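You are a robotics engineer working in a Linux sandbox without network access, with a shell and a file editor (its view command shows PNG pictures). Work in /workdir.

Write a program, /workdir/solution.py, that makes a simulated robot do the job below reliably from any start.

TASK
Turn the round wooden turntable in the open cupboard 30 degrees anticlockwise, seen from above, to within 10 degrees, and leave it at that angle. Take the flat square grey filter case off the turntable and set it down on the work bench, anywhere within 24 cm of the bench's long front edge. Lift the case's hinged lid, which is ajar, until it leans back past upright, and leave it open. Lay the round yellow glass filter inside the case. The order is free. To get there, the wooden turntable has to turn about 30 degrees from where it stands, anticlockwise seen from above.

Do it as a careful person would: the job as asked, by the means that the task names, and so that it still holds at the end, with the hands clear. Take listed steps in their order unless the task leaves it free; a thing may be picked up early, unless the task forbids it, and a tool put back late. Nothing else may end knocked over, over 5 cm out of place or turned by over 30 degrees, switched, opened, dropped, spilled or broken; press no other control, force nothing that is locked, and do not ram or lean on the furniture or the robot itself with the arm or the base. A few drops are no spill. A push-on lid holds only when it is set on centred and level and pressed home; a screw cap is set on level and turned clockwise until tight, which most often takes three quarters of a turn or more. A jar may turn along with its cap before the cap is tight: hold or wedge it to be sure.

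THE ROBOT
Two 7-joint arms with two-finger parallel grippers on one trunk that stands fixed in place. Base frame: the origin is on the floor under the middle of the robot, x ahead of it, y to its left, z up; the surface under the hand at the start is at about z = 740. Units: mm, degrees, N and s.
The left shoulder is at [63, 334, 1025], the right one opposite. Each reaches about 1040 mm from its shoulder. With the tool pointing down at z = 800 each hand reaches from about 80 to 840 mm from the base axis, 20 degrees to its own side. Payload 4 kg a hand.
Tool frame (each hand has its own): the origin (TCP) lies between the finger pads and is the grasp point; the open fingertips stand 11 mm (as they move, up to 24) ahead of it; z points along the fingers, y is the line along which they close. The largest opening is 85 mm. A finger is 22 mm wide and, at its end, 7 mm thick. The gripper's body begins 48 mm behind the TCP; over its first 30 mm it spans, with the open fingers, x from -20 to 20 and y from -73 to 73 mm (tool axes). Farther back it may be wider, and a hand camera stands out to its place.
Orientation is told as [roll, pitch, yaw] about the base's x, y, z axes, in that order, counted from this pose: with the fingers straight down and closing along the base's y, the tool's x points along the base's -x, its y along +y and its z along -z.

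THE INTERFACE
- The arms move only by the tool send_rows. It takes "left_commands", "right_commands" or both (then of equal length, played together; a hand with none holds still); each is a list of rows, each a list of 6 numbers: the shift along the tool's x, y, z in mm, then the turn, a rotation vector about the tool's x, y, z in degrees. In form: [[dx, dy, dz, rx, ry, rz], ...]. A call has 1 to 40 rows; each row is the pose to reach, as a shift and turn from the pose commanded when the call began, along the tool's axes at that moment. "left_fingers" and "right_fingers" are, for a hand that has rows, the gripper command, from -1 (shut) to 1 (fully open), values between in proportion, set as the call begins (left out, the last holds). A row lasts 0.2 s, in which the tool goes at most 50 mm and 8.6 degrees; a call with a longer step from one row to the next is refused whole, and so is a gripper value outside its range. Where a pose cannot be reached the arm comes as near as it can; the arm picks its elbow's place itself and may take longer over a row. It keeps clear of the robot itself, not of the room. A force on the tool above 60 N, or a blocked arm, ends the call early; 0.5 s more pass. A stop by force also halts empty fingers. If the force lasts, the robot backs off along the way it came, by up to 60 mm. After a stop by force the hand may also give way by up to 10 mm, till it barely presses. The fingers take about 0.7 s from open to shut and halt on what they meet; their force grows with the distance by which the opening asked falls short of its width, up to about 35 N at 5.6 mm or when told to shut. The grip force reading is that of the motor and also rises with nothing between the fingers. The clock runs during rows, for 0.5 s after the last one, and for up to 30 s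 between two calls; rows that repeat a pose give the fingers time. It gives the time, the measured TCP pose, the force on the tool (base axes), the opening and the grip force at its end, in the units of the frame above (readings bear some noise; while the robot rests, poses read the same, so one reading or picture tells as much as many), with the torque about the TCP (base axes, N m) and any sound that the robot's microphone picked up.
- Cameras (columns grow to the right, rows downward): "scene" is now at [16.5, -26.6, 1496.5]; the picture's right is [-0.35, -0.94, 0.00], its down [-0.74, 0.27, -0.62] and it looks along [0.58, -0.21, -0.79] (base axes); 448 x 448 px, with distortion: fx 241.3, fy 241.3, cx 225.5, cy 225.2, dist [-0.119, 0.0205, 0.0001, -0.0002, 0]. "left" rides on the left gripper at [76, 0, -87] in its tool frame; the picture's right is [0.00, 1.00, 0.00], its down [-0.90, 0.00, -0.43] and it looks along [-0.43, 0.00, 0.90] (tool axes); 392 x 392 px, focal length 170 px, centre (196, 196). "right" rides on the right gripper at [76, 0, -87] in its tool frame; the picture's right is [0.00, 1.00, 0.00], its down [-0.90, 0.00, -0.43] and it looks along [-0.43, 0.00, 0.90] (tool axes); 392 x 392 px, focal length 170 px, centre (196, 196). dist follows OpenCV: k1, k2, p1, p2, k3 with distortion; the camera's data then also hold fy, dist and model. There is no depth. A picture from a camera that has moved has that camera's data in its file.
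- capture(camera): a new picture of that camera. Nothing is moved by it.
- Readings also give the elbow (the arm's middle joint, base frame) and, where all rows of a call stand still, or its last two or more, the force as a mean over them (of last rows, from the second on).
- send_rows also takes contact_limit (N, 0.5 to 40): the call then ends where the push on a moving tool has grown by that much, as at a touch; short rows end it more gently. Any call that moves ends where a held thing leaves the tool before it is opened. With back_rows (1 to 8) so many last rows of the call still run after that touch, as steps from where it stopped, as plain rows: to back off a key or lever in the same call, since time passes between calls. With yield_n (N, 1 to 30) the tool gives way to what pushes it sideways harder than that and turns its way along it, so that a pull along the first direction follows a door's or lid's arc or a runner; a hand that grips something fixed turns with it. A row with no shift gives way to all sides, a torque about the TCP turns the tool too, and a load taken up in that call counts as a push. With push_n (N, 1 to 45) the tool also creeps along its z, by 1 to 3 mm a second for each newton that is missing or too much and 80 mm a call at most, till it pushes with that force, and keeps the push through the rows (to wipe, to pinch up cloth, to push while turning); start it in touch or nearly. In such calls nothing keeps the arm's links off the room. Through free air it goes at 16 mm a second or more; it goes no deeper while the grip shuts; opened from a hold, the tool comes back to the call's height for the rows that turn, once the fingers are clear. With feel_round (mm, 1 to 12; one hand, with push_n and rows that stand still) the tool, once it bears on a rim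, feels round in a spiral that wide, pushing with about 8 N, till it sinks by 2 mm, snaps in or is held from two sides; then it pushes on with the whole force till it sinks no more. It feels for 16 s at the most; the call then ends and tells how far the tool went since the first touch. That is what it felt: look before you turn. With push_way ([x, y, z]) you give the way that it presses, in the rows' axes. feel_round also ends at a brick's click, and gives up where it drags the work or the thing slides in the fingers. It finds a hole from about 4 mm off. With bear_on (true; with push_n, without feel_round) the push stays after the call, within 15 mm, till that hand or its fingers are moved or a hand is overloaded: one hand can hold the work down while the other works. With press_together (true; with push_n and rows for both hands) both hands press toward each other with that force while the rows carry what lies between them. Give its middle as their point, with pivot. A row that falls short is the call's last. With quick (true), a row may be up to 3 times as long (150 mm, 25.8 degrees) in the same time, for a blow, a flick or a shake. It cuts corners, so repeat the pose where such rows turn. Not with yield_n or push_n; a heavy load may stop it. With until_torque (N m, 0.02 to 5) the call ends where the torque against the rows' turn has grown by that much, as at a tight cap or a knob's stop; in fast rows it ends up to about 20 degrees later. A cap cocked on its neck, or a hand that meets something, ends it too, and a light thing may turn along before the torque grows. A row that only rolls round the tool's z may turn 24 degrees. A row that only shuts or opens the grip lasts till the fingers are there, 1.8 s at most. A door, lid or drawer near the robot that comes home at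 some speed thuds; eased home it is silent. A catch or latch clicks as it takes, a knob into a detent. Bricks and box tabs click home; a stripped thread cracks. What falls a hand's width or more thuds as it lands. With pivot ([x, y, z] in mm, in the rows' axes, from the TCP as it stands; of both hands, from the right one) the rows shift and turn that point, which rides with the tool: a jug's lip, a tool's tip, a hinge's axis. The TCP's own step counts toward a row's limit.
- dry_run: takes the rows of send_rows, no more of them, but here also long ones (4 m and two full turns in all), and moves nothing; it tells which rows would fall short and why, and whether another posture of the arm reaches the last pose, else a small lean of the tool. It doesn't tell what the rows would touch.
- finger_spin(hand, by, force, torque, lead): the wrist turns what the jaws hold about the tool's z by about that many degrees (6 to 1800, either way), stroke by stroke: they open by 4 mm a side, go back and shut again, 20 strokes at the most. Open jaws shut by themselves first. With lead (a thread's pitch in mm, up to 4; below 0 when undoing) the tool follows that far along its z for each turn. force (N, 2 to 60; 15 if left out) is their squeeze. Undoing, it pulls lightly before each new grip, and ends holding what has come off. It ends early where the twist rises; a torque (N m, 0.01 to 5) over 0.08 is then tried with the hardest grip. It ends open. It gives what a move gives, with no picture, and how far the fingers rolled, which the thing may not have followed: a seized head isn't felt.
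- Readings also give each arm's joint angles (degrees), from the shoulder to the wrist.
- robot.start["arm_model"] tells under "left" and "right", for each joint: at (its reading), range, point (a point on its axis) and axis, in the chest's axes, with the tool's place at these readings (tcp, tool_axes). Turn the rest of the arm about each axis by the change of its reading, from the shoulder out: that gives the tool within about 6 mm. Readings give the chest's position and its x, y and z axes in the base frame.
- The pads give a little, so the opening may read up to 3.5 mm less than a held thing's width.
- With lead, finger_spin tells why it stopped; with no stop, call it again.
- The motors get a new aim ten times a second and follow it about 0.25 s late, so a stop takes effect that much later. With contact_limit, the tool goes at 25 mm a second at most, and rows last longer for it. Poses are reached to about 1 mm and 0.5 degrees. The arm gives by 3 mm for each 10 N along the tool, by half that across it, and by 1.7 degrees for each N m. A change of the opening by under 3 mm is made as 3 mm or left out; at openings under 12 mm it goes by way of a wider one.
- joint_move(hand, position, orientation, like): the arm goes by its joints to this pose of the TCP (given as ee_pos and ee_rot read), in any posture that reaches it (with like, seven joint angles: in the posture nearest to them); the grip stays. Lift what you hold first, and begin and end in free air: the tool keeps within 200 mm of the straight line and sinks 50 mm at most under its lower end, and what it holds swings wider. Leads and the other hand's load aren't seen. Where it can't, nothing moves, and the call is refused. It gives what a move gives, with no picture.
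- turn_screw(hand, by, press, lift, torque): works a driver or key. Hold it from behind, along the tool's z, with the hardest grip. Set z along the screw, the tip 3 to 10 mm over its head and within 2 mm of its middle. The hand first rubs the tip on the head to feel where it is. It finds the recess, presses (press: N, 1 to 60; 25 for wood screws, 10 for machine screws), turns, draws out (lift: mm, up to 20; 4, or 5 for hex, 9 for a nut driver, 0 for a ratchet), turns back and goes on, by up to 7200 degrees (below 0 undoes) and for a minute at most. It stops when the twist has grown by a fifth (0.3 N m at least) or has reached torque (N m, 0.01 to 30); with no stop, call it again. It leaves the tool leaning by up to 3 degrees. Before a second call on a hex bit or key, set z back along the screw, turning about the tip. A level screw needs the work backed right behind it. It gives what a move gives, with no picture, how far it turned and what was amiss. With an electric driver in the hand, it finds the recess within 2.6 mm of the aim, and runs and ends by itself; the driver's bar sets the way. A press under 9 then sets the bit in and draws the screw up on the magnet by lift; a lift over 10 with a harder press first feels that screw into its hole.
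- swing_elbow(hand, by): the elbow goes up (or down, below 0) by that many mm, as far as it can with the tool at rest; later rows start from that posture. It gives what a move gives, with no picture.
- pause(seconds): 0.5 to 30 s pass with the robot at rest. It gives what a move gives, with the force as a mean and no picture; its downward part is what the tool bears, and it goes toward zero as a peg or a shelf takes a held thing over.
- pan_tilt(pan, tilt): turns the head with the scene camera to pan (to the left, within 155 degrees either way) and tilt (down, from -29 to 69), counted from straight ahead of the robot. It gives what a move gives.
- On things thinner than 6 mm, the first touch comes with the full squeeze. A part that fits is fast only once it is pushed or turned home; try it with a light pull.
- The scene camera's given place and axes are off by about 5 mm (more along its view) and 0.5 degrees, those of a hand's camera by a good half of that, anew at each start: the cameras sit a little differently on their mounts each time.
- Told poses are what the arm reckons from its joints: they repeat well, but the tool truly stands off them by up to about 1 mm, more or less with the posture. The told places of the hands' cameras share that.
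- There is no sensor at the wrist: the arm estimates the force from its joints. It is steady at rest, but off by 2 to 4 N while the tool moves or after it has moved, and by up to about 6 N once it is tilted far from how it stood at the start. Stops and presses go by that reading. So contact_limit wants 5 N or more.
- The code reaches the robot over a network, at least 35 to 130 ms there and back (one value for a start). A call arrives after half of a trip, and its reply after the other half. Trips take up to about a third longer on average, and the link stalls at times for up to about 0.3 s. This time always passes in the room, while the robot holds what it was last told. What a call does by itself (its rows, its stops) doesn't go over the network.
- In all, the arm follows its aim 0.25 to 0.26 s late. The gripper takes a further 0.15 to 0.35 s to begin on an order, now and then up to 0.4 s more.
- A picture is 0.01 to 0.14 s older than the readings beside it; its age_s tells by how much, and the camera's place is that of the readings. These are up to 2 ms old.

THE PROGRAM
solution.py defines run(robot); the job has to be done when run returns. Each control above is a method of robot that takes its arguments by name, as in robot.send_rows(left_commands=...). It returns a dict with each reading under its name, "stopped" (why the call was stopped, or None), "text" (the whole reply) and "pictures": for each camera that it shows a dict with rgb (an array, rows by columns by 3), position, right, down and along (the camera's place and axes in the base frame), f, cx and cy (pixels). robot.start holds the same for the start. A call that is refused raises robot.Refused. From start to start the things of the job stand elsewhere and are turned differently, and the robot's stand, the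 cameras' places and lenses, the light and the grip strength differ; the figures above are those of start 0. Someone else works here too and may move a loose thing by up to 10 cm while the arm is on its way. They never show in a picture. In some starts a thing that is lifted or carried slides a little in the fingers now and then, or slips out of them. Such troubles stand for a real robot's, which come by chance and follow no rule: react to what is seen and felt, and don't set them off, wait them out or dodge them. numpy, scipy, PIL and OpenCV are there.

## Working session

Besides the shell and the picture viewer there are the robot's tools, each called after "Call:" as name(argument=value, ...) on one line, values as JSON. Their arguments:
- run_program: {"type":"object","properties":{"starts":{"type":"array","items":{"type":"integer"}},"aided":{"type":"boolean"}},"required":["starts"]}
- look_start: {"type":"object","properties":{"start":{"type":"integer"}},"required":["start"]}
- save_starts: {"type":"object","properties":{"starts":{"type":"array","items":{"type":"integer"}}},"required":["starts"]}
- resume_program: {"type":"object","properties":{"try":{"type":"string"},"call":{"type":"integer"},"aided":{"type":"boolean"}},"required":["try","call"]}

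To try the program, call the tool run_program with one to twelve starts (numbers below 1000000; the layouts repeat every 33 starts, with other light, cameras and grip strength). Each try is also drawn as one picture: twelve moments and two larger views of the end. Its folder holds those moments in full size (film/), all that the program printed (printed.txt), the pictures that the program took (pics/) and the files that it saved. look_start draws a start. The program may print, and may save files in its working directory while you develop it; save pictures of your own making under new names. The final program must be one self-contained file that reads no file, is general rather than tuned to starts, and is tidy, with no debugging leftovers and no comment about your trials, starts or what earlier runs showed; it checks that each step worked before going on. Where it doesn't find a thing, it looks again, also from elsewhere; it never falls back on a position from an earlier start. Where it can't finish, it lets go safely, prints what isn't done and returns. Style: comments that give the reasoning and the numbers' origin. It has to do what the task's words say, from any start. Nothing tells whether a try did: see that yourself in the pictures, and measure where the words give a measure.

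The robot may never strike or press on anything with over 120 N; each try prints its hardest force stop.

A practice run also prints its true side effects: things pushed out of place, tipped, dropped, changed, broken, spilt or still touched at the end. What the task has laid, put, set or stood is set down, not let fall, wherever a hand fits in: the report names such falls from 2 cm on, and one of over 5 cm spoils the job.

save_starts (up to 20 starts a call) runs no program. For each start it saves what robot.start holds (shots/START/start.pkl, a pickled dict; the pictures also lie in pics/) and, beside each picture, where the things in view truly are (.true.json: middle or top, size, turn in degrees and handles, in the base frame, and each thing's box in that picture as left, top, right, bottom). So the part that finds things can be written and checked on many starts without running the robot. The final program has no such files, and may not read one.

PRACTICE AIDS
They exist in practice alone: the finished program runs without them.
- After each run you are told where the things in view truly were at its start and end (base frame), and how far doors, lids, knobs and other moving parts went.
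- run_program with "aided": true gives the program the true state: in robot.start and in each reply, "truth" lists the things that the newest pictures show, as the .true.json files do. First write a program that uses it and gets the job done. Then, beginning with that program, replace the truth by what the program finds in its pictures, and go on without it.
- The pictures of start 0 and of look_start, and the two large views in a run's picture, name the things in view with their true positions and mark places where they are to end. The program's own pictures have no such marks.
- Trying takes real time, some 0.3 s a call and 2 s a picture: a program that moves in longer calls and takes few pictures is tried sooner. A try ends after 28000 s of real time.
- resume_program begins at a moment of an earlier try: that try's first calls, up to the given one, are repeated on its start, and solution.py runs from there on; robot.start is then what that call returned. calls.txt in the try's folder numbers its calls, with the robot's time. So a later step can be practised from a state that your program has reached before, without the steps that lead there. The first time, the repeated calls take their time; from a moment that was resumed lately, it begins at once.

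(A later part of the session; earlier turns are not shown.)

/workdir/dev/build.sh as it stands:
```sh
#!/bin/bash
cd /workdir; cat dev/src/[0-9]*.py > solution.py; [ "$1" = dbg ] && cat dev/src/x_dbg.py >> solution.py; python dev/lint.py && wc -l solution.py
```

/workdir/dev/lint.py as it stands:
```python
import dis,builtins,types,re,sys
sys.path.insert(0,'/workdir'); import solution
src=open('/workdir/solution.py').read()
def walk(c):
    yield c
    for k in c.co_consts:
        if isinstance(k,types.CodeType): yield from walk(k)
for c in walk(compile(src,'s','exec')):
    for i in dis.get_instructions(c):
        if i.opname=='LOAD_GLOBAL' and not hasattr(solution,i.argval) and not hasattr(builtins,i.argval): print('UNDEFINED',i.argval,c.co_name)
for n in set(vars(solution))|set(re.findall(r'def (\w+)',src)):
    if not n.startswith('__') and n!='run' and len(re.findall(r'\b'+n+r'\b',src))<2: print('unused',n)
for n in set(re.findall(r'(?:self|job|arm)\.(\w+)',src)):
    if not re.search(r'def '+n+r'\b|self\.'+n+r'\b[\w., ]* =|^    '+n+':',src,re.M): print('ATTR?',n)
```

```bash
cd /workdir && cat dev/src/60_ways.py
```

```text
# ---------------------------------------------------------------------------------------
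# Ways for the tool, the most natural first
# ---------------------------------------------------------------------------------------

APPROACH = 75.0         # fingers come in and go out along their length from this far back
CASE_NEAR = 45.0        # from here the fingertips have 15 mm to go to the tray
RIM_GAP = 45.0          # 12 mm of play above and below the turntable
WALL_GAP = 14.0         # the inner finger has to pass between the tray's wall and the lid's tab
LID_GAP = 24.0          # the lower finger has to pass between the lid and the tray
TAB_GAP = 38.0          # 7 mm of play on either side of the tab
FORK_PLAY = 15.0        # on either side of a standing case, whose place is seen to about 8 mm
ROLL_OVER = TRAY_HALF + HINGE[2] - HINGE[0]     # how far the case gets in rolling over its hinge side
TRAY_GAP = 70.0         # frees the filter and, set corner to corner, stays off the tray's walls
FILTER_GRIP = tip_lead(2 * FILTER_RADIUS) + 2   # TCP height for fingertips 2 mm over the bench
FILTER_LOAD = np.array([[x, 0, FILTER_GRIP - 16, 20] for x in (-20, 20)])   # as in finger_balls
CARRY_HEIGHTS = (30.0, 70.0, 170.0)     # just over the tray's wall, over low things, over everything
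# Shifts over the bench, by about one and two filter widths, that may bring a thing out of a corner.
SLIDES = np.concatenate([length * heading(np.arange(0, 360, 15)) for length in (60, 120)])


def rim_ways(top, angle):
    """Pinch the rim where it overhangs the shelf, with a level hand, and go round with it.

    The stroke is centred near azimuth 180, the rim's frontmost point, and the hand points
    about straight into the cupboard half way through it.
    """
    for middle, skew, roll in itertools.product((190, 200, 180, 210, 170, 220, 160), (0, 15), (-90, 90)):
        rim = top + (TABLE_RADIUS - 2) * heading(middle - angle / 2) - TABLE_THICK / 2 * UP
        pinch = pointing(rim, skew - angle / 2, 0, roll)
        swing = arc(pinch, UP, top, angle)
        yield [pinch.backed(APPROACH), pinch, *swing, swing[-1].backed(APPROACH)]


def case_ways(case, way_out):
    """Pinch a wall of the tray under the ajar lid, since the case is wider than the hand opens.

    The fingers slope in over a corner: just steeply enough for the wrist to stay off the
    bench, 4 mm clear of the crossing wall, until their tips are 1.5 mm over the tray's floor.
    """
    dip, over = 29.0, 4.0
    depth = (TRAY_HIGH + over * np.cos(np.radians(dip)) - WALL - 1.5) / np.sin(np.radians(dip))
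    for azimuth, wall in ((180, Y), (180, -Y), (90, X), (-90, X)):
        corner = wall * (TRAY_HALF - WALL / 2) - heading(azimuth) * (TRAY_HALF - WALL) + TRAY_HIGH * UP
        pinch = case.pose @ pointing(corner, azimuth, dip)
        pinch = pinch.shifted(pinch.R @ [PAD_HALF + over, 0, depth - tip_lead(0)])
        near, lifted = pinch.backed(CASE_NEAR), pinch.shifted(15 * UP)
        before = near.backed(45, ceiling=near.p[2])     # level, or the camera meets the cupboard's top
        yield [before.shifted(way_out / 2), before, near, pinch, lifted, lifted.shifted(way_out)]


def case_load(case, tool):
    """Balls, as in finger_balls, over the corners of the held tray and of its lid."""
    corners = [frame.place([x, y, z]) for y in (-30, 30)
               for frame, x, z in ((case.pose, -30, 7), (case.pose, 30, 7), (case.lid_pose, 80, 0))]
    return np.c_[tool.local(np.array(corners)), np.full(len(corners), 25)]


def carry_ways(start, goal, grasp):
    """Carry the case level, and low as early as there is room: a slip is then a short fall.

    Where the hand has to swing past straight ahead, it does so early, before the elbow folds up.
    """
    turn, down = spin_vector(goal.R @ start.R.T), goal @ grasp
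    for high, share, aside, early in itertools.product(CARRY_HEIGHTS, (0.05, 0.35), (0, -90), (0, 0.5)):
        place = np.r_[(start.p + share * (goal.p - start.p) + aside * Y)[:2], BENCH_Z + high]
        vias = [Pose(place, spin(part * turn) @ start.R) for part in (share, share + early)]
        track = subdivided([start, *vias, goal.shifted(high * UP), goal.shifted(25 * UP)], 75, 24)
        yield [*(pose @ grasp for pose in track), down, down.backed(APPROACH)]


def tab_ways(case, dips=(90, 65)):
    """Pinch the lid's tab by its sides from above, which can be done whichever way the case faces.

    Each way leads from a look at the whole case, with the fingers higher than a lens is tall,
    down in front of the tab and to the pinch.
    """
    lid = case.lid_pose
    # An upturned case has its tab flat on the bench, where only upright fingers get at it.
    for dip, turn in [(90, 0)] if case.upturned else itertools.product(dips, (180, 0)):
        hand = pointing(lid.place(LID_LONG * X), case.facing + turn, dip)
        # The square at the pads' end lies over the tab and just reaches the lid's edge.
        out = lid.R[:, 0] * (PAD_HALF * np.abs(lid.R[:, 0] @ hand.R).sum() - 1)
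        pinch = hand.shifted(out).backed(tip_lead(TAB_WIDE) - (WALL - 1 if case.upturned else PAD_HALF))
        front = pinch.shifted(10 * lid.R[:, 0])
        lookout = Pose(np.r_[case.pose.p[:2], pinch.p[2]], pinch.R).backed(115).shifted(-40 * pinch.R[:, 0])
        yield [lookout, front.backed(45), front, pinch]


def drag_tracks(case, goal):
    """Tracks on which the case is dragged to a goal, or to where it rolls over onto it."""
    start, end = case.pose, goal.pose
    if case.upturned:
        end = UPTURNED.put(goal.pose.place(-ROLL_OVER * X), goal.facing + 180).pose
    turn = spin_vector(end.R @ start.R.T)
    slides = sorted(SLIDES, key=lambda slide: norm(slide) + norm(start.p + slide - end.p))
    return [[start, start.turned(share * turn, start.p).shifted(slide), end]
            for slide, share in itertools.product(slides, (0.5, 0, 1))]


def drag_way(case, track, approach):
    grasp = case.pose.inverse() @ approach[-1]
    drag = [pose @ grasp for pose in subdivided(track, 30, 12)]
    return approach + drag + righting_way(replace(case, pose=track[-1]), drag[-1])


def righting_way(case, pinch):
    """With the tab held, raise a lid that is down, or stand an upturned case on its hinge side."""
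    angle = case.lid - 90 if case.upturned else max(LID_AJAR + 5 - case.lid, 0)
    swing = arc(pinch, -case.lid_pose.R[:, 1], case.lid_pose.p, angle)
    return [*swing, swing[-1].backed(APPROACH)]


def rolled(pose, case, angle):
    """Poses on the way as the case rolls about its lower back edge, forward if the angle is above 0."""
    return arc(pose, case.pose.R[:, 1], case.pose.place(-TRAY_HALF * X), angle)


def rolling_ways(case):
    """Take the case by its tab while it stands on its hinge side, and let it down to lie as given."""
    for _, *way in tab_ways(case, (45, 65)):
        standing = [rolled(pose, case, -90)[-1] for pose in way]
        yield [*standing, *rolled(standing[-1], case, 90), *righting_way(case, way[-1])]


def fork_gap(case):
    """The opening that straddles a standing case: 35 mm from its hinge, or at its tab if that is on top."""
    from_hinge = LID_LONG if case.pose.R[2, 0] > 0.5 else 35
    return min(HINGE[2] + from_hinge * np.sin(np.radians(case.lid)) + 2 * FORK_PLAY, FULL_GAP)


def leaning_ways(case, gap):
    """Straddle the top of a case that stands on edge, and lean it over onto its underside.

    A squeeze would shut the lid, so the fingers stay open: one tips the case and the other lets
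    it down, to 7 mm over the bench in a swing of 70 degrees. Where the hand cannot lean so far,
    it goes the rest of the way level, which at this radius is about 1 mm for each degree.
    """
    out, foot = unit(case.pose.R[:, 2] * [1, 1, 0]), np.r_[case.pose.place(-25 * X)[:2], BENCH_Z]
    between_tips = foot + (gap / 2 - FORK_PLAY) * out + (2 * TRAY_HALF - 25) * UP
    swings = [(100, 70), (90, 45), (90, 20), *((dip, 0) for dip in (90, 100, 70, 120))]
    for (dip, angle), roll in itertools.product(swings, (90, -90)):
        fork = pointing(between_tips, azimuth_of(out), dip, roll).backed(tip_lead(gap))
        swing = arc(fork, np.cross(out, UP), foot, angle)
        end = swing[-1].shifted((angle - 70) * out)
        yield [fork.shifted(APPROACH * UP), fork, *swing, end, end.backed(APPROACH)]


def push_ways(start, end, radius, high):
    """Push a thing by its middle, with the fingertips at a height and the hand leaning where there is room.

    The fingers come down well behind it if they can; the shortest run-up leaves them 10 mm.
    """
    along = unit((end - start) * [1, 1, 0])
    azimuths = sorted(range(-180, 180, 45), key=abs)
    for run_up, dip, azimuth, roll in itertools.product((45, 33, 21), (75, 62, 48), azimuths, (180, 0)):
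        first, last = (pointing([x, y, BENCH_Z + high], azimuth, dip, roll).backed(tip_lead(0))
                       for x, y, _ in (start - (radius + run_up) * along, end - (radius + PAD_HALF) * along))
        yield [first.backed(APPROACH), first, last, last.backed(APPROACH)]


def lid_ways(case):
    """Pinch the lid's free edge beside the tab and swing it about the hinge."""
    lid = case.lid_pose
    for skew, side, roll in itertools.product((0, 25, 45), (1, -1), (-90, 90)):
        pinch = lid @ pointing([LID_LONG - 12, 31 * side, 0], 180 + skew * side, 0, roll * side).backed(12)
        swing = arc(pinch, -lid.R[:, 1], lid.p, LID_GOAL - case.lid)
        yield [pinch.backed(APPROACH), pinch, *swing[::2], swing[-1].backed(APPROACH)]


def tray_ways(case):
    """Bring the filter in low over a front corner of the tray.

    The fingers stand toward the tray's corners, where there is room to open them, and the
    camera leads, so that it sees the whole tray past the filter before the last stretch.
    """
    for azimuth in (case.facing + 135, case.facing - 135):
        down = pointing(case.pose.p + (WALL + FILTER_GRIP) * UP, azimuth, 90)
        over = down.backed(CARRY_HEIGHTS[0] - WALL)
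        yield [over.shifted(-85 * heading(azimuth)), over, down, down.backed(100)]


def filter_carries(start, case, heights):
    """Tracks that lead past the lid to the front of the tray, each with its way on from there."""
    _, lid = case_solids(case)
    for high, way in itertools.product(heights, tray_ways(case)):
        front = way[0].backed(high - CARRY_HEIGHTS[0])
        track = [start.backed(front.p[2] - start.p[2]), front]
        room = lid(np.array([pose.p for pose in subdivided(track, 10, 90)]))
        if room.min() >= min(room[0], 48):      # the fingers' backs are 39 mm from the TCP
            yield track, way


def filter_ways(place, case):
    """Take the filter from above by its rim, in a posture that also leads into the tray."""
    tips = finger_balls(FULL_GAP)[:, :3]
    for high, turn in itertools.product(CARRY_HEIGHTS, (135, -135, 180, 90, -90, 45, -45)):
        take = pointing(place + FILTER_GRIP * UP, case.facing + turn, 90)
        if all(part(take.place(tips)).min() > PAD_HALF for part in case_solids(case)):
            for track, way in filter_carries(take, case, [high]):
                yield [take.backed(100), take, *track, *way]


def look_ways(place, azimuth, close=False):
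    """Look down on a place on the bench, past the fingers.

    A close look slants enough to show a lid's angle. From high up more is in view, and the hand
    stays above whatever has not been seen yet.
    """
    slants = sorted([(50, 120), (75, 200)], reverse=not close)
    for (dip, back), turn in itertools.product(slants, (35, -35, 70, -70, 0, 125, -125, 180)):
        aim = pointing(place + 20 * UP, azimuth + turn, dip)
        yield [aim.shifted(aim.R @ [-35, 0, -back])]
```

```bash
cd /workdir && sed -n 1,330p dev/src/70_job.py
```

```text
# ---------------------------------------------------------------------------------------
# The job
# ---------------------------------------------------------------------------------------

# Least scores that count as "found", each about midway between true and false fits.
PADS_FIT, TABLE_FIT, GRAIN_FIT, FILTER_FIT = 1.0, 0.7, 8.0, 0.5
CASE_FIT, CASE_SEARCH_FIT = 0.52, 0.62      # a wide search turns up better false fits
EDGE_ON_FIT = 0.4                           # seen along its lid, the case is half behind the fingers
ATTEMPTS = 6
OBSTACLES = ["clutter", "filter", "cupboard"]       # for the case on the bench


class Job:
    """The steps of the task, and what has been seen so far.

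    Each step begins and ends with a look, so that it can simply be run again after Trouble.
    """

    def __init__(self, robot):
        self.robot = robot
        self.room = Room(bench=[lambda points: points[..., 2] - BENCH_Z],
                         robot=[drum(np.array([0, 0, 1600]), 70, 900),          # the head's post
                                drum(np.array([60, -330, 1080]), 70, 400)])     # the right shoulder
        self.arm, self.idle_arm = Arm(robot, "right", self.room), Arm(robot, "left", self.room)
        self.mount = self.edge = self.top = self.case = self.filter = None
        self.first_grain, self.turned = None, 0.0
        self.fallen = False     # the case slipped, and has not been set down since

    # ----- looking

    def note_table(self, top):
        self.top = top
        self.room.update(turntable=[drum(top, TABLE_RADIUS, 33)], cupboard=cupboard_solids(upright(top, 0)))

    def note_case(self, case):
        self.case = case
        self.room["case"] = case_solids(case)

    def note_filter(self, place):
        self.filter = place
        self.room["filter"] = [drum(place + FILTER_THICK * UP, FILTER_RADIUS, FILTER_THICK)]

    @property
    def case_in_cupboard(self):
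        return self.case is None or self.case.pose.p[2] > BENCH_Z + TABLE_OVER_BENCH / 2

    def hand_view(self):
        return View(self.robot.capture(camera="right")["pictures"]["right"], self.arm.pose @ self.mount)

    def head_views(self):
        for pan, tilt in ((-10, 50), (-35, 45), (20, 55)):      # bench and cupboard; then right and left
            self.robot.pan_tilt(pan=pan, tilt=tilt)
            yield View(self.robot.capture(camera="scene")["pictures"]["scene"])

    def view_from(self, ways):
        """Go to the first of some viewpoints that the arm can take, and look."""
        plan = self.arm.plan(ways, FULL_GAP, enough=25)
        if not (plan and norm(plan.way[0].p - self.arm.pose.p) < 8):
            self.arm.travel(plan)
        return self.hand_view()

    def bench_places(self):
        """Places that, with 180 mm round each, cover the bench in the right arm's reach."""
        return list(grid(self.edge + np.array([130, 380]), [-300, -50, 200], BENCH_Z).reshape(-1, 3))

    def survey(self):
        """Swing both arms out of the head's view and take stock of the room."""
        start = self.robot.start
        views = [View(start["pictures"][side]) for side in ("left", "right")]
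        mounts = [camera_mount(views[1], Arm(self.robot, "right", self.room).pose)]
        for arm, azimuth in ((self.idle_arm, 50), (self.arm, -15)):
            shoulder = arm.kinematics.points[0]
            arm.follow(arc(arm.pose, UP, shoulder, azimuth - azimuth_of(arm.pose.p - shoulder)))
        self.room["idle arm"] = self.idle_arm.solids()
        views.append(View(self.robot.capture(camera="right")["pictures"]["right"]))
        self.mount, fit = max(mounts + [camera_mount(views[2], self.arm.pose)], key=itemgetter(1))
        if fit < PADS_FIT:
            raise Trouble("the hand's camera does not show the finger pads")
        edges = [edge for edge in map(find_bench_edge, views) if edge]
        if not edges:
            raise Trouble("the bench's edge is not to be seen")
        self.edge = np.median(edges)
        for view in self.head_views():
            top, fit = find_turntable(view)
            if fit > TABLE_FIT:
                break
        else:
            raise Trouble("the turntable is not to be seen")
        self.note_table(top)
        middle = np.array([self.edge + 200, 0, BENCH_Z])
        place, fit = max((find_filter(view, middle, 350) for view in views), key=itemgetter(1))
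        if fit > FILTER_FIT:
            self.note_filter(place)
        # From the edge to the cupboard, and half again as high as the tallest lens.
        self.room["clutter"] = [clutter_solid(views, np.array([self.edge + 15, -650, BENCH_Z + 4]),
                                              np.array([top[0] - 160, 450, BENCH_Z + 150]), place)]

    def look_at_table(self, for_case):
        """See where the turntable stands and how far it has turned; True if the case is on it."""
        measured = False
        # From just outside the cupboard, with all of the turntable in the picture above the fingers.
        for offset, azimuth, dip in (([-250, 20, 90], 0, 30), ([-240, -40, 130], 15, 42)):
            view = self.view_from([[pointing(self.top + offset, azimuth, dip)]])
            top, fit = fit_turntable(view, self.top, 20)
            if fit < TABLE_FIT:
                continue
            self.note_table(top)
            found = for_case and self.spot_case(view, top, TABLE_RADIUS - 10)
            grain, fit = grain_direction(view, top, self.case if found else None)
            if fit < GRAIN_FIT:
                continue
            if self.first_grain is None:
                self.first_grain = grain
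            # The grain repeats every half turn; the hand's own strokes tell which half it is.
            self.turned += wrap(grain - self.first_grain - self.turned, 180)
            measured = True
            if found or not for_case:
                return found
        if not measured:
            raise Trouble("the turntable's rim and grain cannot be made out")
        return False

    def spot_case(self, view, middle, radius, may_stand=False):
        """Search a view for the case, lying round about a place; True if it is there."""
        steps = np.arange(-radius, radius, 6.0)
        places = (middle + grid(steps, steps, 0)).reshape(-1, 3)
        sight = self.room.distance(np.linspace(places, view.pose.p, 12), ["cupboard"])
        # Its middle cannot lie at the very edge of the bench or in a wall, nor show through one.
        places = places[(norm(places - middle) < radius) & (sight.min(axis=0) > 0)
                        & (np.minimum(places[:, 0] - self.edge, sight[0]) > TRAY_HALF / 2)]
        if not len(places):
            return False
        expected = self.case if self.case and norm(self.case.pose.p - middle) < radius else None
        lid = self.case.lid if self.case else LID_AJAR
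        case, fit = search_case(view, places, [level_case(lid)], expected)
        unmoved = expected and norm(case.pose.p - expected.pose.p) < 10
        if fit < (CASE_FIT if unmoved else CASE_SEARCH_FIT) or abs(case.lid - lid) > 15:
            case, fit = search_case(view, places, LYING, case)
            # The bench's edge looks much like a standing case, which there could not be laid flat anyway.
            inland = places[places[:, 0] > self.edge + 2 * TRAY_HALF]
            if fit < CASE_SEARCH_FIT and may_stand and len(inland):
                case, fit = search_case(view, inland, STANDING)
            if fit < CASE_SEARCH_FIT:
                return False
        self.note_case(case)
        return True

    def look_for_case(self, place, azimuth, close=True):
        place = np.r_[place[:2], BENCH_Z]
        with suppress(NoRoom):
            return self.spot_case(self.view_from(look_ways(place, azimuth, close)), place, 180, self.fallen)
        return False

    def find_case(self):
        """Look for the case where it should be, then where it would have fallen, then all over."""
        if self.case_in_cupboard and self.look_at_table(for_case=True):
            return
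        looks = [(place, 0, False) for place in self.bench_places()]
        if self.case:
            ground = np.minimum(self.case.pose.p, [self.top[0] - TABLE_RADIUS - TRAY_HALF, np.inf, np.inf])
            looks.sort(key=lambda look: norm(look[0] - ground))
            looks[:0] = [(ground, self.case.facing + 180, not self.fallen),
                         (ground, self.case.facing + 90, self.fallen)]
        for place, azimuth, close in looks:
            if self.look_for_case(place, azimuth, close):
                # From afar it shows small, and far out only in part. On edge it has to be seen twice.
                sure = close and norm(self.case.pose.p[:2] - place[:2]) < 70 and not self.case.on_edge
                if sure or self.look_for_case(self.case.pose.p, self.case.facing + 180) or not self.case.on_edge:
                    return
        if self.case_in_cupboard or not self.look_at_table(for_case=True):
            raise Trouble("the case is nowhere to be seen")

    def confirm_case(self, within, least_fit=CASE_FIT):
        """A closer look on the way in; gives the case if it still is where it was."""
        case, fit = fit_case(self.hand_view(), self.case)
        if fit < least_fit or norm(case.pose.p - self.case.pose.p) > within:
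            raise Trouble("the case is no longer where it was")
        return case

    def find_filter(self):
        """Look for the filter from the head, and failing that with the hand, place by place."""
        def views():
            yield from self.head_views()
            for place in ([] if self.filter is None else [self.filter]) + self.bench_places():
                with suppress(NoRoom):
                    yield self.view_from(look_ways(place, 0))

        if not any(self.spot_filter(view, np.array([self.edge + 150, -50, BENCH_Z]), 400) for view in views()):
            raise Trouble("the yellow filter is nowhere to be seen")

    def spot_filter(self, view, near, reach):
        """Search a view for the filter round about a place; True if it is there."""
        place, _ = find_filter(view, np.r_[near[:2], BENCH_Z + ON_FLOOR], reach)
        # Where it shows tells how high it lies, and with that height its place comes out exactly.
        place, fit = find_filter(view, np.r_[place[:2], BENCH_Z + self.case.seat(place)], 20)
        if fit > FILTER_FIT:
            self.note_filter(place)
        return fit > FILTER_FIT

    # ----- the turntable

    def turn_table(self, goal):
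        """Turn the turntable stroke by stroke until it stands `goal` degrees from where it began."""
        arm = self.arm
        for _ in range(8):
            rest = goal - self.turned
            if abs(rest) < TURN_SLACK:
                return
            angle = rest / np.ceil(abs(rest) / 36)      # more would bring the wrist to the doors
            ways = (way for way in rim_ways(self.top, angle)
                    if self.room.distance(way[1].backed(-12).p, ["case"]) > PAD_HALF + 18)
            plan = arm.plan(ways, RIM_GAP, ["turntable", "case"])
            arm.travel(plan)
            try:
                arm.follow([plan.way[1]], step=5, contact_limit=10)
                arm.grip(0)
                arm.expect_grip(TABLE_THICK, "the turntable's rim")
                arm.follow(arc(arm.pose, UP, self.top, angle))
                self.turned += angle
            finally:
                arm.withdraw(RIM_GAP, APPROACH)
            self.look_at_table(for_case=self.case_in_cupboard)
        raise Trouble(f"the turntable stands at {self.turned:.0f} degrees")

    def set_table(self):
        self.look_at_table(for_case=self.case_in_cupboard)
        self.turn_table(TURN_GOAL)

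    # ----- the case

    def case_in_strip(self):
        depth = self.case.pose.p[0] - self.edge
        reach = self.case.half_depth + 8        # the edge is known to 8 mm
        astray = self.case_in_cupboard or self.case.upturned or self.case.on_edge
        return not astray and reach < depth < STRIP_DEPTH - reach

    def plan_taking(self, case):
        # Out of the cupboard: straight back, until the case is well clear of the turntable.
        way_out = (self.top[0] - 250 - case.pose.p[0]) * X if self.case_in_cupboard else 15 * UP
        return self.arm.plan(case_ways(case, way_out), WALL_GAP, ["turntable", "bench"])

    def handy_angle(self):
        """The turntable's angle at which the hand gets at the case: if it can be, the final one."""
        offset, options = self.case.pose.p - self.top, []
        for angle in [TURN_GOAL, self.turned, *sorted(range(-150, 180, 15), key=abs)]:
            pose = self.case.pose.turned((angle - self.turned) * UP, self.top)
            # A case that overhangs the rim stays at the open front, away from the cupboard's walls.
            if norm(offset) > TABLE_RADIUS - 50 and pose.p[0] > self.case.pose.p[0] + 10:
                continue
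            plan = self.plan_taking(replace(self.case, pose=pose))
            options.append((plan.spare if plan else 0, angle))
            if plan and plan.spare >= 12:
                break
        return max(options, key=itemgetter(0))[1]

    def can_reach_into(self, case, spare):
        plan = self.arm.plan(tray_ways(case), TRAY_GAP, ["bench", "filter"], enough=spare)
        return plan is not None and plan.spare >= spare

    def workable(self, case, spare):
        """Whether the arm can reach into a case that stands so, and open it, with room to spare."""
        if case.lid < LID_ENOUGH:
            plan = self.plan_opening(case)
            if plan is None or plan.spare < spare:
                return False
        return self.can_reach_into(case, spare)

    def case_stands_well(self):
        with self.room.without("case"):
            return self.case_in_strip() and self.case.lid > LID_LEAST and self.workable(self.case, 0)

    def goals(self, can_bring=lambda goal: True):
        """Free places in the front strip, with facings, at which the rest of the job can be done."""
        case = replace(self.case, lid=max(self.case.lid, LID_AJAR))
        if self.case_in_strip() and self.workable(case, 0):
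            yield case
        # Sideways on, the lid is opened most easily; facing left, it is also out of the filter's way.
        facings = sorted(range(-180, 180, 15), key=lambda facing: abs(abs(facing) - 90) + 20 * (facing < 0))
        stands = [replace(case, pose=upright([self.edge, 0, BENCH_Z], facing)) for facing in facings]
        # The arm is most nimble a little inside its shoulder. Deep in the strip the elbow stays
        # off its stop, so the case's far corner comes 26 mm short of the strip's far side.
        for y in sorted(range(-560, 200, 30), key=lambda y: abs(y + 260)):
            row = [replace(stand, pose=stand.pose.shifted([STRIP_DEPTH - 26 - stand.half_depth, y, 0]))
                   for stand in stands]
            # The open lid reaches 96 mm out from the case's middle.
            if self.room.distance(row[0].pose.p[None], OBSTACLES) > 105 and self.can_reach_into(row[0], 8):
                yield from (goal for goal in row if can_bring(goal) and self.workable(goal, 4))

    def plan_carrying(self, taking, grasp, load):
        """A goal for the case, and a plan that goes on from its taking to there in rows alone."""
        def can_set_down(goal):
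            down = goal.pose @ grasp
            plan = self.arm.plan([[down, down.backed(APPROACH)]], WALL_GAP, ["bench"], load)
            return plan and plan.spare > 10

        for goal in itertools.islice(self.goals(can_set_down), 20):
            carries = carry_ways(taking[-1] @ grasp.inverse(), goal.pose, grasp)
            plan = self.arm.plan((taking + carry for carry in carries), WALL_GAP, ["turntable", "bench"], load, 10)
            if plan:
                return goal, plan
        raise Trouble("there is no free place for the case")

    def free_tracks(self, tracks):
        """Those tracks of the case over the bench on which it keeps clear, or gets clear soonest."""
        rim, found = oblong(-TRAY_HALF, TRAY_HALF, TRAY_HALF, TRAY_HIGH / 2, 10)[:, 0], []
        for track in tracks:
            points = np.array([pose.place(rim) for pose in [track[0], *subdivided(track, 12, 10)]])
            # How far its outline reaches into a margin of 10 mm round other things, pose by pose.
            crowding = np.maximum(10 - self.room.distance(points, OBSTACLES), 0).sum(axis=1)
            if np.diff(crowding).max() < 1 and crowding[-1] == 0:
                found.append((track, crowding.sum()))
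        least = min((crowding for _, crowding in found), default=0)
        return [track for track, crowding in found if crowding <= 1.25 * least + 1]

    def plan_dragging(self, case):
        """A goal for a case on the bench, and a plan that brings it there by its tab; or no plan."""
        approaches = [way for way in tab_ways(case) if self.arm.plan([way], TAB_GAP, ["bench"])]

        def can_end_there(goal):
            return abs(round(goal.facing)) == 90 and (not case.upturned or self.plan_rolling(goal))

        for goal in itertools.islice(self.goals(can_end_there), 8 if approaches else 0):
            pairs = itertools.product(self.free_tracks(drag_tracks(case, goal))[:24], approaches)
            plan = self.arm.plan((drag_way(case, *pair) for pair in pairs), TAB_GAP, ["bench"], enough=5)
            if plan:
                return goal, plan
        return None, None

    def plan_rolling(self, goal):
        return self.arm.plan(rolling_ways(replace(goal, lid=LID_DOWN)), TAB_GAP, ["bench"])
```

```bash
cd /workdir && sed -n 331,660p dev/src/70_job.py
```

```text
    def straighten_case(self):
        """Put a case that has fallen or been moved to rights by its tab; False if that cannot be had."""
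        seen = self.case
        # A shut case looks much the same from behind, and an upturned one from all four sides,
        # so the fingers feel where the tab is.
        for turn in (0, 180, 90, -90)[:4 if seen.upturned else 2 if seen.lid < 2 * LID_DOWN else 1]:
            case = replace(seen, pose=seen.pose.turned(turn * UP, seen.pose.p))
            with self.room.without("case"):
                goal, plan = self.plan_dragging(case)
            if plan:
                self.arm.travel(plan)
                self.note_case(case)
                self.note_case(self.confirm_case(12))
                approach = [self.case.lid_pose @ case.lid_pose.inverse() @ pose for pose in plan.way[1:4]]
                if self.lead_by_tab(approach + plan.way[4:]):
                    break
        else:
            self.note_case(seen)
            return False
        if case.upturned:       # the wrist can only turn it half way over in one grip
            self.note_case(Case(rolled(goal.pose, goal, -90)[-1], LID_DOWN))
            with self.room.without("case"):
                plan = self.plan_rolling(goal)
            self.arm.travel(plan)
            if not self.lead_by_tab(plan.way):
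                raise Trouble("the fingers do not find the tab of the case that they stood up")
        self.note_case(goal)
        return True

    def lead_by_tab(self, way):
        """Pinch the tab and follow the rest of a way with it; False if the fingers find no tab."""
        arm = self.arm
        above, front, pinch, *track, _ = way
        try:
            arm.follow([above])
            arm.follow([front], step=5, contact_limit=10)
            # A lying case gives way, so 4 mm too far make sure that the pads are at the lid's edge.
            extra = 0 if self.case.on_edge else 4
            arm.feel([pinch.shifted(extra * unit(pinch.p - front.p))], step=3, contact_limit=6)
            if self.case.upturned:
                arm.lower(pinch)
            arm.grip(0)
            if not arm.holds(TAB_WIDE):
                return False
            arm.follow(track, step=15)
            return True
        finally:
            arm.withdraw(TAB_GAP, APPROACH)

    def push(self, ways, gap=0):
        """Push the case or the filter without gripping it; False if there is no way to."""
        if not gap:     # shut fingers have to come down clear of both
            ways = (way for way in ways if self.arm.plan([way[:2]], 0, ["bench"]))
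        plan = self.arm.plan(ways, gap, ["bench", "case", "filter"], enough=3)
        if plan:
            self.arm.travel(plan)
            self.arm.feel(plan.way[1:-1], step=5, contact_limit=8)
            self.arm.withdraw(gap, APPROACH)
        return plan is not None

    def lay_case_flat(self):
        """Lean a case that stands on edge over, and see how it lies then."""
        pose, gap = self.case.pose, fork_gap(self.case)
        if self.push(leaning_ways(self.case, gap), gap):
            facing = azimuth_of(spin(90 * np.cross(pose.R[:, 2], UP)) @ pose.R[:, 0])
            self.note_case(level_case(self.case.lid).put([*pose.backed(TRAY_HALF).p[:2], BENCH_Z], facing))
            self.find_case()
        if self.case.on_edge:
            raise Trouble("the case stands on edge")

    def sweep_case(self):
        """Push a case that the hand cannot get hold of out into the open; False if that cannot be had."""
        pose = self.case.pose
        gain = self.room.distance(pose.p + SLIDES, OBSTACLES) - self.room.distance(pose.p[None], OBSTACLES)
        for _, end in self.free_tracks([pose, pose.shifted(SLIDES[k])] for k in np.argsort(-gain) if gain[k] > 15):
            if self.push(push_ways(pose.p, end.p, TRAY_HALF, TRAY_HIGH / 2)):
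                self.note_case(replace(self.case, pose=end))
                return True
        return False

    def fetch_case(self):
        arm = self.arm
        self.find_case()
        if self.case.on_edge:
            self.lay_case_flat()
        for remedy in (self.straighten_case, self.sweep_case, self.straighten_case):
            if self.case_in_cupboard or self.case_stands_well():
                break
            if remedy():
                self.find_case()
        if self.case.lid < LID_LEAST:
            raise Trouble("the case lies upside down" if self.case.upturned else "the case's lid is down")
        stands_well = self.case_stands_well()
        with self.room.without("case"):
            if stands_well and not (self.fallen and self.plan_taking(self.case)):
                return
            angle = self.handy_angle() if self.case_in_cupboard else self.turned
        self.turn_table(angle)
        with self.room.without("case"):
            taking = self.plan_taking(self.case)
            if taking is None:
                raise NoRoom
            grasp = self.case.pose.inverse() @ taking.way[3]
            load = case_load(self.case, taking.way[3])
            goal, plan = self.plan_carrying(taking.way, grasp, load)
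        _, before, _, pinch, lifted, *carry, down, _ = plan.way
        arm.travel(plan)
        try:
            arm.follow([before], step=15)
            self.take_case(grasp)
            self.room.pop("case")
            arm.follow([arm.pose.shifted(lifted.p - pinch.p)], step=5)
            arm.follow(carry, step=20)
            arm.lower(down)
            arm.expect_grip(WALL, "the tray's wall")
            self.fallen = False
            self.note_case(goal)
        finally:
            if "case" not in self.room:
                self.break_off_carry(grasp, load)
            arm.withdraw(WALL_GAP, APPROACH, ceiling=before.p[2])
        self.find_case()
        if not self.case_in_strip():
            raise Trouble("the case does not stand in the bench's front strip")

    def take_case(self, grasp):
        """Close in with a look before each stretch, and pinch the wall.

        Small shifts are the looks' own error and are followed; after a larger one the way is planned anew.
        """
        arm = self.arm
        for within, back in ((10, CASE_NEAR), (4, 0)):
            self.note_case(self.confirm_case(within))
            arm.follow([(self.case.pose @ grasp).backed(back)], step=5, contact_limit=10)
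        self.confirm_case(4)
        arm.grip(0)
        arm.expect_grip(WALL, "the tray's wall")

    def break_off_carry(self, grasp, load):
        """Set the case down if it is still held; either way it is to be looked for under the hand."""
        self.fallen = not self.arm.holds(WALL)
        if not self.fallen:
            self.put_down((self.arm.pose @ grasp.inverse()).p, load)
        held = self.arm.pose @ grasp.inverse()
        height = self.top[2] if norm((held.p - self.top)[:2]) < TABLE_RADIUS else BENCH_Z
        self.note_case(replace(self.case, pose=upright([*held.p[:2], height], azimuth_of(held.R[:, 0]))))

    def put_down(self, underside, load):
        """Let a load that cannot go where it should down on the nearest free spot of the bench."""
        arm = self.arm
        spots = grid(self.edge + np.arange(80, 500, 40), np.arange(-560, 300, 40), BENCH_Z).reshape(-1, 3)
        spots = spots[self.room.distance(spots, set(self.room) - {"bench"}) > 90]    # the case's corners: 66 mm
        for shift in sorted(spots - underside, key=norm):
            above = arm.pose.shifted(shift * [1, 1, 0])
            if arm.can_follow([above, arm.pose.shifted(shift)], ["bench", "turntable"], load):
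                arm.feel([above])
                break
        arm.lower(arm.pose.shifted((BENCH_Z - underside[2]) * UP))

    # ----- the lid

    def plan_opening(self, case):
        # Under an ajar lid the lower knuckle is 5 to 15 mm off the bench, by the hand's skew.
        return self.arm.plan(lid_ways(case), LID_GAP, ["case"], enough=8)

    def open_lid(self):
        arm = self.arm
        self.fetch_case()
        if self.case.lid > LID_ENOUGH:
            return
        plan, hinge = self.plan_opening(self.case), self.case.lid_pose
        arm.travel(plan)
        self.confirm_case(10, EDGE_ON_FIT)
        try:
            arm.follow([plan.way[1]], step=5, contact_limit=10)
            self.confirm_case(10, EDGE_ON_FIT)
            arm.grip(0)
            arm.expect_grip(WALL, "the lid")
            arm.follow(arc(arm.pose, -hinge.R[:, 1], hinge.p, LID_GOAL - self.case.lid))
            self.note_case(replace(self.case, lid=LID_GOAL))
        finally:
            arm.withdraw(LID_GAP, APPROACH)
        self.find_case()
        if self.case.lid < LID_ENOUGH:
            raise Trouble(f"the lid stands at {self.case.lid:.0f} degrees")

    # ----- the filter

    def spot_filter_at_case(self):
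        """With the case in view: whether the filter shows in it, on it or beside it."""
        return self.spot_filter(self.hand_view(), self.case.pose.p, 2 * TRAY_HALF)

    def filter_inside(self):
        return self.filter[2] == BENCH_Z + ON_FLOOR

    def plan_filter(self, place):
        if self.case.seat(place):
            return None
        return self.arm.plan(filter_ways(place, self.case), FULL_GAP, ["bench", "case", "filter"], FILTER_LOAD, 5)

    def free_filter(self):
        """Push a filter that hangs into the tray in, and any other to where it can be gripped."""
        start = np.r_[self.filter[:2], BENCH_Z]
        high = 4 + (TRAY_HIGH if self.case.seat(start) else 0)      # for the fingertips: half way up its rim
        if np.abs(self.case.pose.local(start)[:2]).max() < TRAY_HALF - WALL:
            return self.push(push_ways(start, self.case.pose.p, FILTER_RADIUS, high))
        for slide in sorted(SLIDES, key=lambda slide: -self.room.distance(start + 60 * unit(slide), ["case"])):
            end = start + slide
            room = self.room.distance(np.linspace(start, end, 12), ["case", "clutter"])
            if (room.min() >= min(room[0], FILTER_RADIUS + 5) and end[0] > self.edge + 50
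                    and self.plan_filter(end) and self.push(push_ways(start, end, FILTER_RADIUS, high))):
                return True
        return False

    def lay_filter(self):
        arm = self.arm
        self.open_lid()
        if not self.spot_filter_at_case():
            self.find_filter()
        if self.filter_inside():
            return
        take = self.reach_filter()
        try:
            self.take_filter(take)
            self.place_filter()
        except Trouble:
            if arm.holds(2 * FILTER_RADIUS):
                self.put_down(arm.pose.p - FILTER_GRIP * UP, FILTER_LOAD)
            raise
        finally:
            arm.withdraw(max(arm.gap, TRAY_GAP), 100)
        self.find_case()
        if not (self.case_in_strip() and self.case.lid > LID_ENOUGH):
            raise Trouble("the case no longer stands open in its place")
        if not (self.spot_filter_at_case() and self.filter_inside()):
            raise Trouble("the filter does not lie on the tray's floor")

    def reach_filter(self):
        """Go over the filter, planning anew until a look from there bears the plan out; gives the grip."""
        for _ in range(4):
            expected, plan = self.filter, self.plan_filter(self.filter)
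            if plan is None and self.free_filter():
                raise Trouble("the filter lay where it could not be gripped, and was pushed")
            self.arm.travel(plan)
            if not self.spot_filter(self.hand_view(), expected, 130):
                raise Trouble("the filter is not under the hand")
            if norm(self.filter - expected) < 5:
                return plan.way[1]
        raise Trouble("the looks do not agree on where the filter lies")

    def take_filter(self, take):
        """Come down with a look after each stretch, and grip the rim."""
        arm = self.arm
        for back in (30, 0):
            arm.follow([take.backed(back)], step=5, contact_limit=10)
            # The open fingers have 11 mm to spare on either side.
            if not self.spot_filter(self.hand_view(), self.filter, 40) or norm((self.filter - take.p)[:2]) > 5:
                raise Trouble("the filter is no longer where it was")
            take = Pose(self.filter + FILTER_GRIP * UP, take.R)
        arm.grip(0)
        arm.expect_grip(2 * FILTER_RADIUS, "the filter")

    def carry_filter(self, heights):
        """Lift the filter and bring it in front of the tray; gives the way on from there."""
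        arm = self.arm
        for track, way in filter_carries(arm.pose, self.case, heights):
            if arm.can_follow(track + way, ["bench", "case", "filter"], FILTER_LOAD):
                arm.follow(track[:1], step=8)
                arm.follow(track[1:], step=20)
                arm.expect_grip(2 * FILTER_RADIUS, "the filter")
                return way
        raise NoRoom

    def place_filter(self):
        """Carry the filter to the case, see where that stands now, and let the filter down into it."""
        arm, heights = self.arm, list(CARRY_HEIGHTS)
        for _ in range(4):
            way, expected = self.carry_filter(heights), self.case.pose.p
            seen = self.spot_case(self.hand_view(), expected, 120)
            if seen and norm(self.case.pose.p - expected) < 10:
                break
            heights.sort(reverse=not seen)      # from higher up more is in view
        else:
            raise Trouble("the case is no longer where it was")
        front, over, down, _ = (pose.shifted(self.case.pose.p - expected) for pose in way)
        arm.follow([front, over], step=20)
        if arm.lower(down) > (TRAY_HIGH - WALL) / 2:
            arm.follow([over])
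            raise Trouble("the filter does not go down to the tray's floor")

    def stand_clear(self):
        above = np.array([self.edge + 130, -250, BENCH_Z + 280])
        turns = sorted(range(-180, 180, 45), key=lambda turn: -heading(turn) @ self.arm.pose.R[:, 0])
        self.arm.travel(self.arm.plan([[pointing(above, turn, 80)] for turn in turns], FULL_GAP, enough=25))


def attempt(robot, name, step):
    for _ in range(ATTEMPTS):
        try:
            step()
            return True
        except (Trouble, robot.Refused) as trouble:
            print(f"{name}: {trouble}")
    return False


def run(robot):
    job = Job(robot)
    # Each step with the one that has to be done before it.
    steps = [("looking round", job.survey, None),
             ("setting the case on the bench", job.fetch_case, job.survey),
             ("turning the turntable", job.set_table, job.survey),
             ("opening the lid", job.open_lid, job.fetch_case),
             ("laying the filter in the case", job.lay_filter, job.open_lid),
             ("standing clear", job.stand_clear, job.survey)]
    done = [None]
    for name, step, before in steps:
        if before in done and attempt(robot, name, step):
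            done.append(step)
    undone = [name for name, step, _ in steps if step not in done]
    print("Not done: " + ", ".join(undone) if undone else
          f"Done: turntable at {job.turned:.0f} degrees, lid at {job.case.lid:.0f} degrees.")
```

Call:
run_program(starts=[23], aided=true)

```text
start 23: the program ran to its end; ended at 579 s after 243 calls; force stops 0; side effects: none; picture: runs/045_start23/film.png
truly, at the start (base frame, mm): wooden turntable middle [910.0, -190.0, 973.0], turned to -0.0 degrees (shut 0.0, open 360.0); grey filter case middle [848.0, -123.0, 990.0], turned -4.0 degrees; bench front strip top [315.0, 0.0, 740.0], turned -90.0 degrees; grey filter case lid middle [848.0, -118.0, 1020.0], turned to 24.6 degrees (shut 0.0, open 125.0); yellow filter middle [221.0, 22.0, 743.0], turned 169.0 degrees; grey filter case top [848.0, -122.0, 986.0], turned -4.0 degrees; wide-angle lens front cap middle [482.0, 68.0, 841.0], turned -70.0 degrees; wide-angle lens focus ring middle [482.0, 68.0, 804.0], turned to 0.0 degrees (shut 0.0, open 120.0); wide-angle lens middle [482.0, 68.0, 792.0], turned -70.0 degrees; reportage lens front cap middle [572.0, 0.0, 829.0], turned -82.0 degrees
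truly, at the end (base frame, mm): wooden turntable middle [910.0, -190.0, 973.0], turned to 29.3 degrees (shut 0.0, open 360.0); grey filter case middle [353.0, -254.0, 747.0], turned 180.0 degrees; bench front strip top [315.0, 0.0, 740.0], turned -90.0 degrees; grey filter case lid middle [353.0, -327.0, 797.0], turned to 118.5 degrees (shut 0.0, open 125.0); yellow filter middle [353.0, -256.0, 747.0], turned 169.0 degrees; grey filter case top [353.0, -254.0, 743.0], turned 180.0 degrees; ultra-wide lens front cap middle [480.0, -70.0, 799.0], turned -115.0 degrees; ultra-wide lens focus ring middle [480.0, -70.0, 787.0], turned to 0.0 degrees (shut 0.0, open 120.0); ultra-wide lens middle [480.0, -70.0, 771.0], turned -115.0 degrees; ultra-wide lens aperture ring middle [480.0, -70.0, 760.0], turned to 0.0 degrees (shut 0.0, open 51.0); right cupboard door middle [646.0, -455.0, 990.0], turned to 128.0 degrees (shut 0.0, open 128.0); cupboard wing latch middle [540.0, -545.0, 1172.0], turned to 90.0 degrees (shut 0.0, open 90.0); wide-angle lens front cap middle [482.0, 68.0, 841.0], turned -70.0 degrees; reportage lens front cap middle [572.0, 0.0, 829.0], turned -82.0 degrees; wide-angle lens focus ring middle [482.0, 68.0, 804.0], turned to 0.0 degrees (shut 0.0, open 120.0); reportage lens focus ring middle [572.0, 0.0, 799.0], turned to 0.0 degrees (shut 0.0, open 120.0)
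truly, parts that move: wooden turntable turns from 0 (shut) to 360 (open) degrees: -0 at the start, -0 to 29.3 on the way, 29.3 at the end; grey filter case lid turns from 0 (shut) to 125 (open) degrees: 24.6 at the start, 14.1 to 118.7 on the way, 118.5 at the end; wide-angle lens focus ring turns from 0 (shut) to 120 (open) degrees: 0 at the start, 0 to 0 on the way, 0 at the end; right cupboard door turns from 0 (shut) to 128 (open) degrees: 128 at the start, 128 to 128 on the way, 128 at the end; cupboard wing latch turns from 0 (shut) to 90 (open) degrees: 90 at the start, 90 to 90 on the way, 90 at the end; portrait lens focus ring turns from 0 (shut) to 120 (open) degrees: 0 at the start, 0 to 0 on the way, 0 at the end; ultra-wide lens focus ring turns from 0 (shut) to 120 (open) degrees: 0 at the start, 0 to 0 on the way, 0 at the end; telephoto lens aperture ring turns from 0 (shut) to 51 (open) degrees: 0 at the start, 0 to 0 on the way, 0 at the end
setting the case on the bench: stopped in row 15 (right hand): the held thing left the tool; the commanded pose is now the measured one
setting the case on the bench: the case is no longer where it was
setting the case on the bench: the case is no longer where it was
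INJECT [ 393.2 -293.5  787. ] [0.5 0.9 0. ] [0. 1. 0.]
setting the case on the bench: stood on edge
Done: turntable at 29 degrees, lid at 122 degrees.
```

```bash
cd /workdir && dev/build.sh && awk 'length>118' solution.py | wc -l && grep -n -i -E "truth|pickle|open\(|imwrite|INJECT|debug|trial|earlier run|start [0-9]" solution.py; tail -25 solution.py; ls runs | tail -3
```

```text
ATTR? get
ATTR? pop
1743 solution.py
0
268:        trials = random.multivariate_normal(best, shape, crowd)
269:        trials[0] = best
270:        elite = trials[np.argsort(score(trials))[-crowd // 10:]]
    for _ in range(ATTEMPTS):
        try:
            step()
            return True
        except (Trouble, robot.Refused) as trouble:
            print(f"{name}: {trouble}")
    return False


def run(robot):
    job = Job(robot)
    # Each step with the one that has to be done before it.
    steps = [("looking round", job.survey, None),
             ("setting the case on the bench", job.fetch_case, job.survey),
             ("turning the turntable", job.set_table, job.survey),
             ("opening the lid", job.open_lid, job.fetch_case),
             ("laying the filter in the case", job.lay_filter, job.open_lid),
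             ("standing clear", job.stand_clear, job.survey)]
    done = [None]
    for name, step, before in steps:
        if before in done and attempt(robot, name, step):
            done.append(step)
    undone = [name for name, step, _ in steps if step not in done]
    print("Not done: " + ", ".join(undone) if undone else
          f"Done: turntable at {job.turned:.0f} degrees, lid at {job.case.lid:.0f} degrees.")
044_start14
044_start23
045_start23
```

View /workdir/runs/045_start23/film.png

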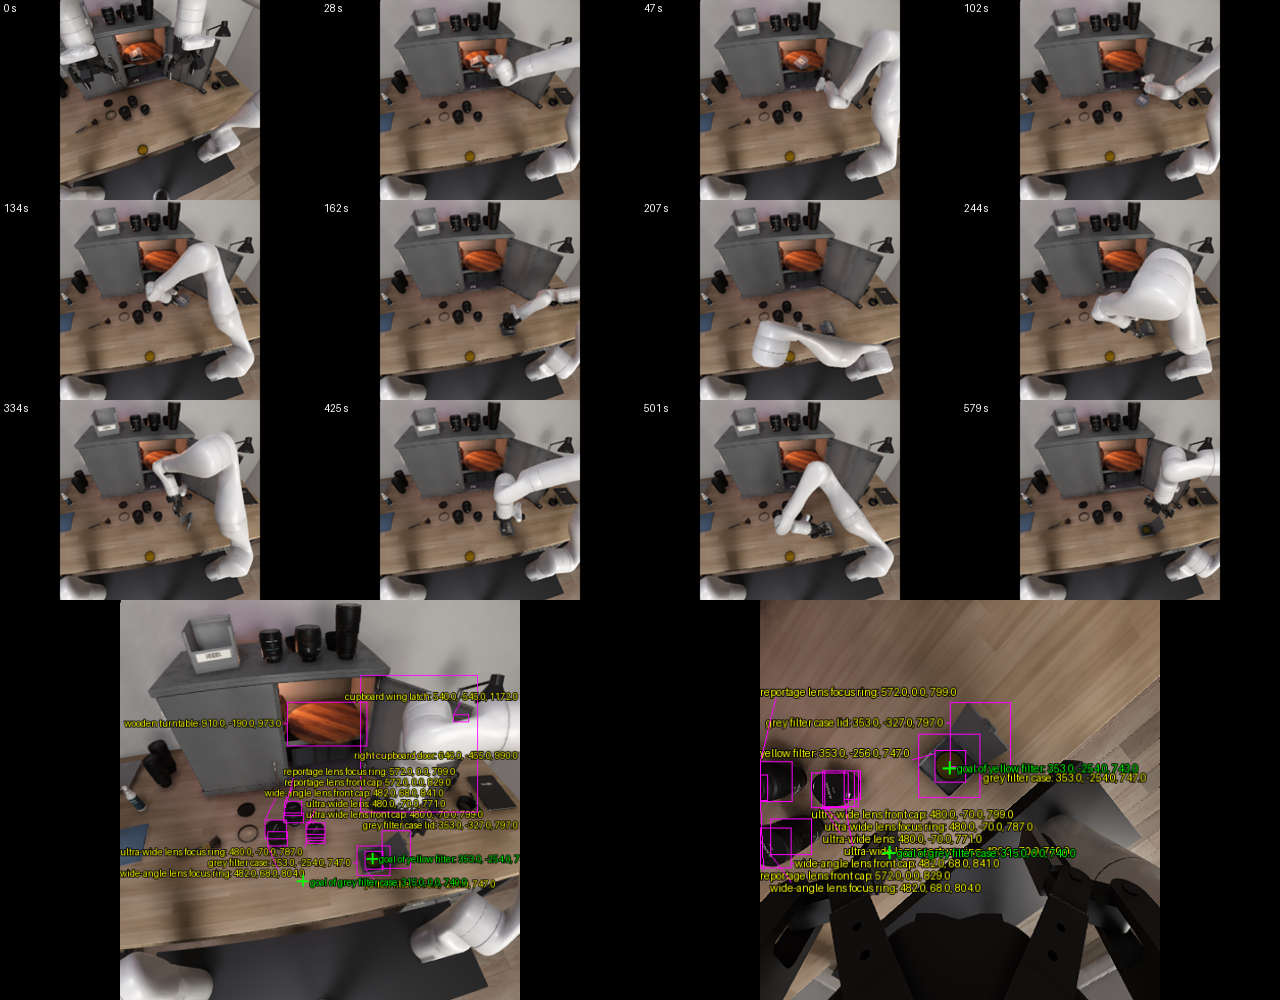

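```bash
cd /workdir && cat dev/src/[0-9]*.py | cmp - solution.py && echo "plain build" && cp solution.py dev/final_candidate_2.py && rm -rf dev/src_046 && cp -r dev/src dev/src_046 && md5sum solution.py; ls runs | sed 's/.*start//' | sort -n | uniq | tr '\n' ' '
```

```text
plain build
ba05bb613d331ce4649ec0aa834d6f25  solution.py
0 1 2 3 4 5 6 7 8 9 10 11 12 13 14 15 16 17 20 23 31 32 33 35 40 47 48 50 53 55 58 65 80 82 89 97 100 106 113 114 115 122 130 131 132 135 139 143 146 147 148 155 163 164 165 168 172 174 176 179 180 181 188 190 196 197 
```

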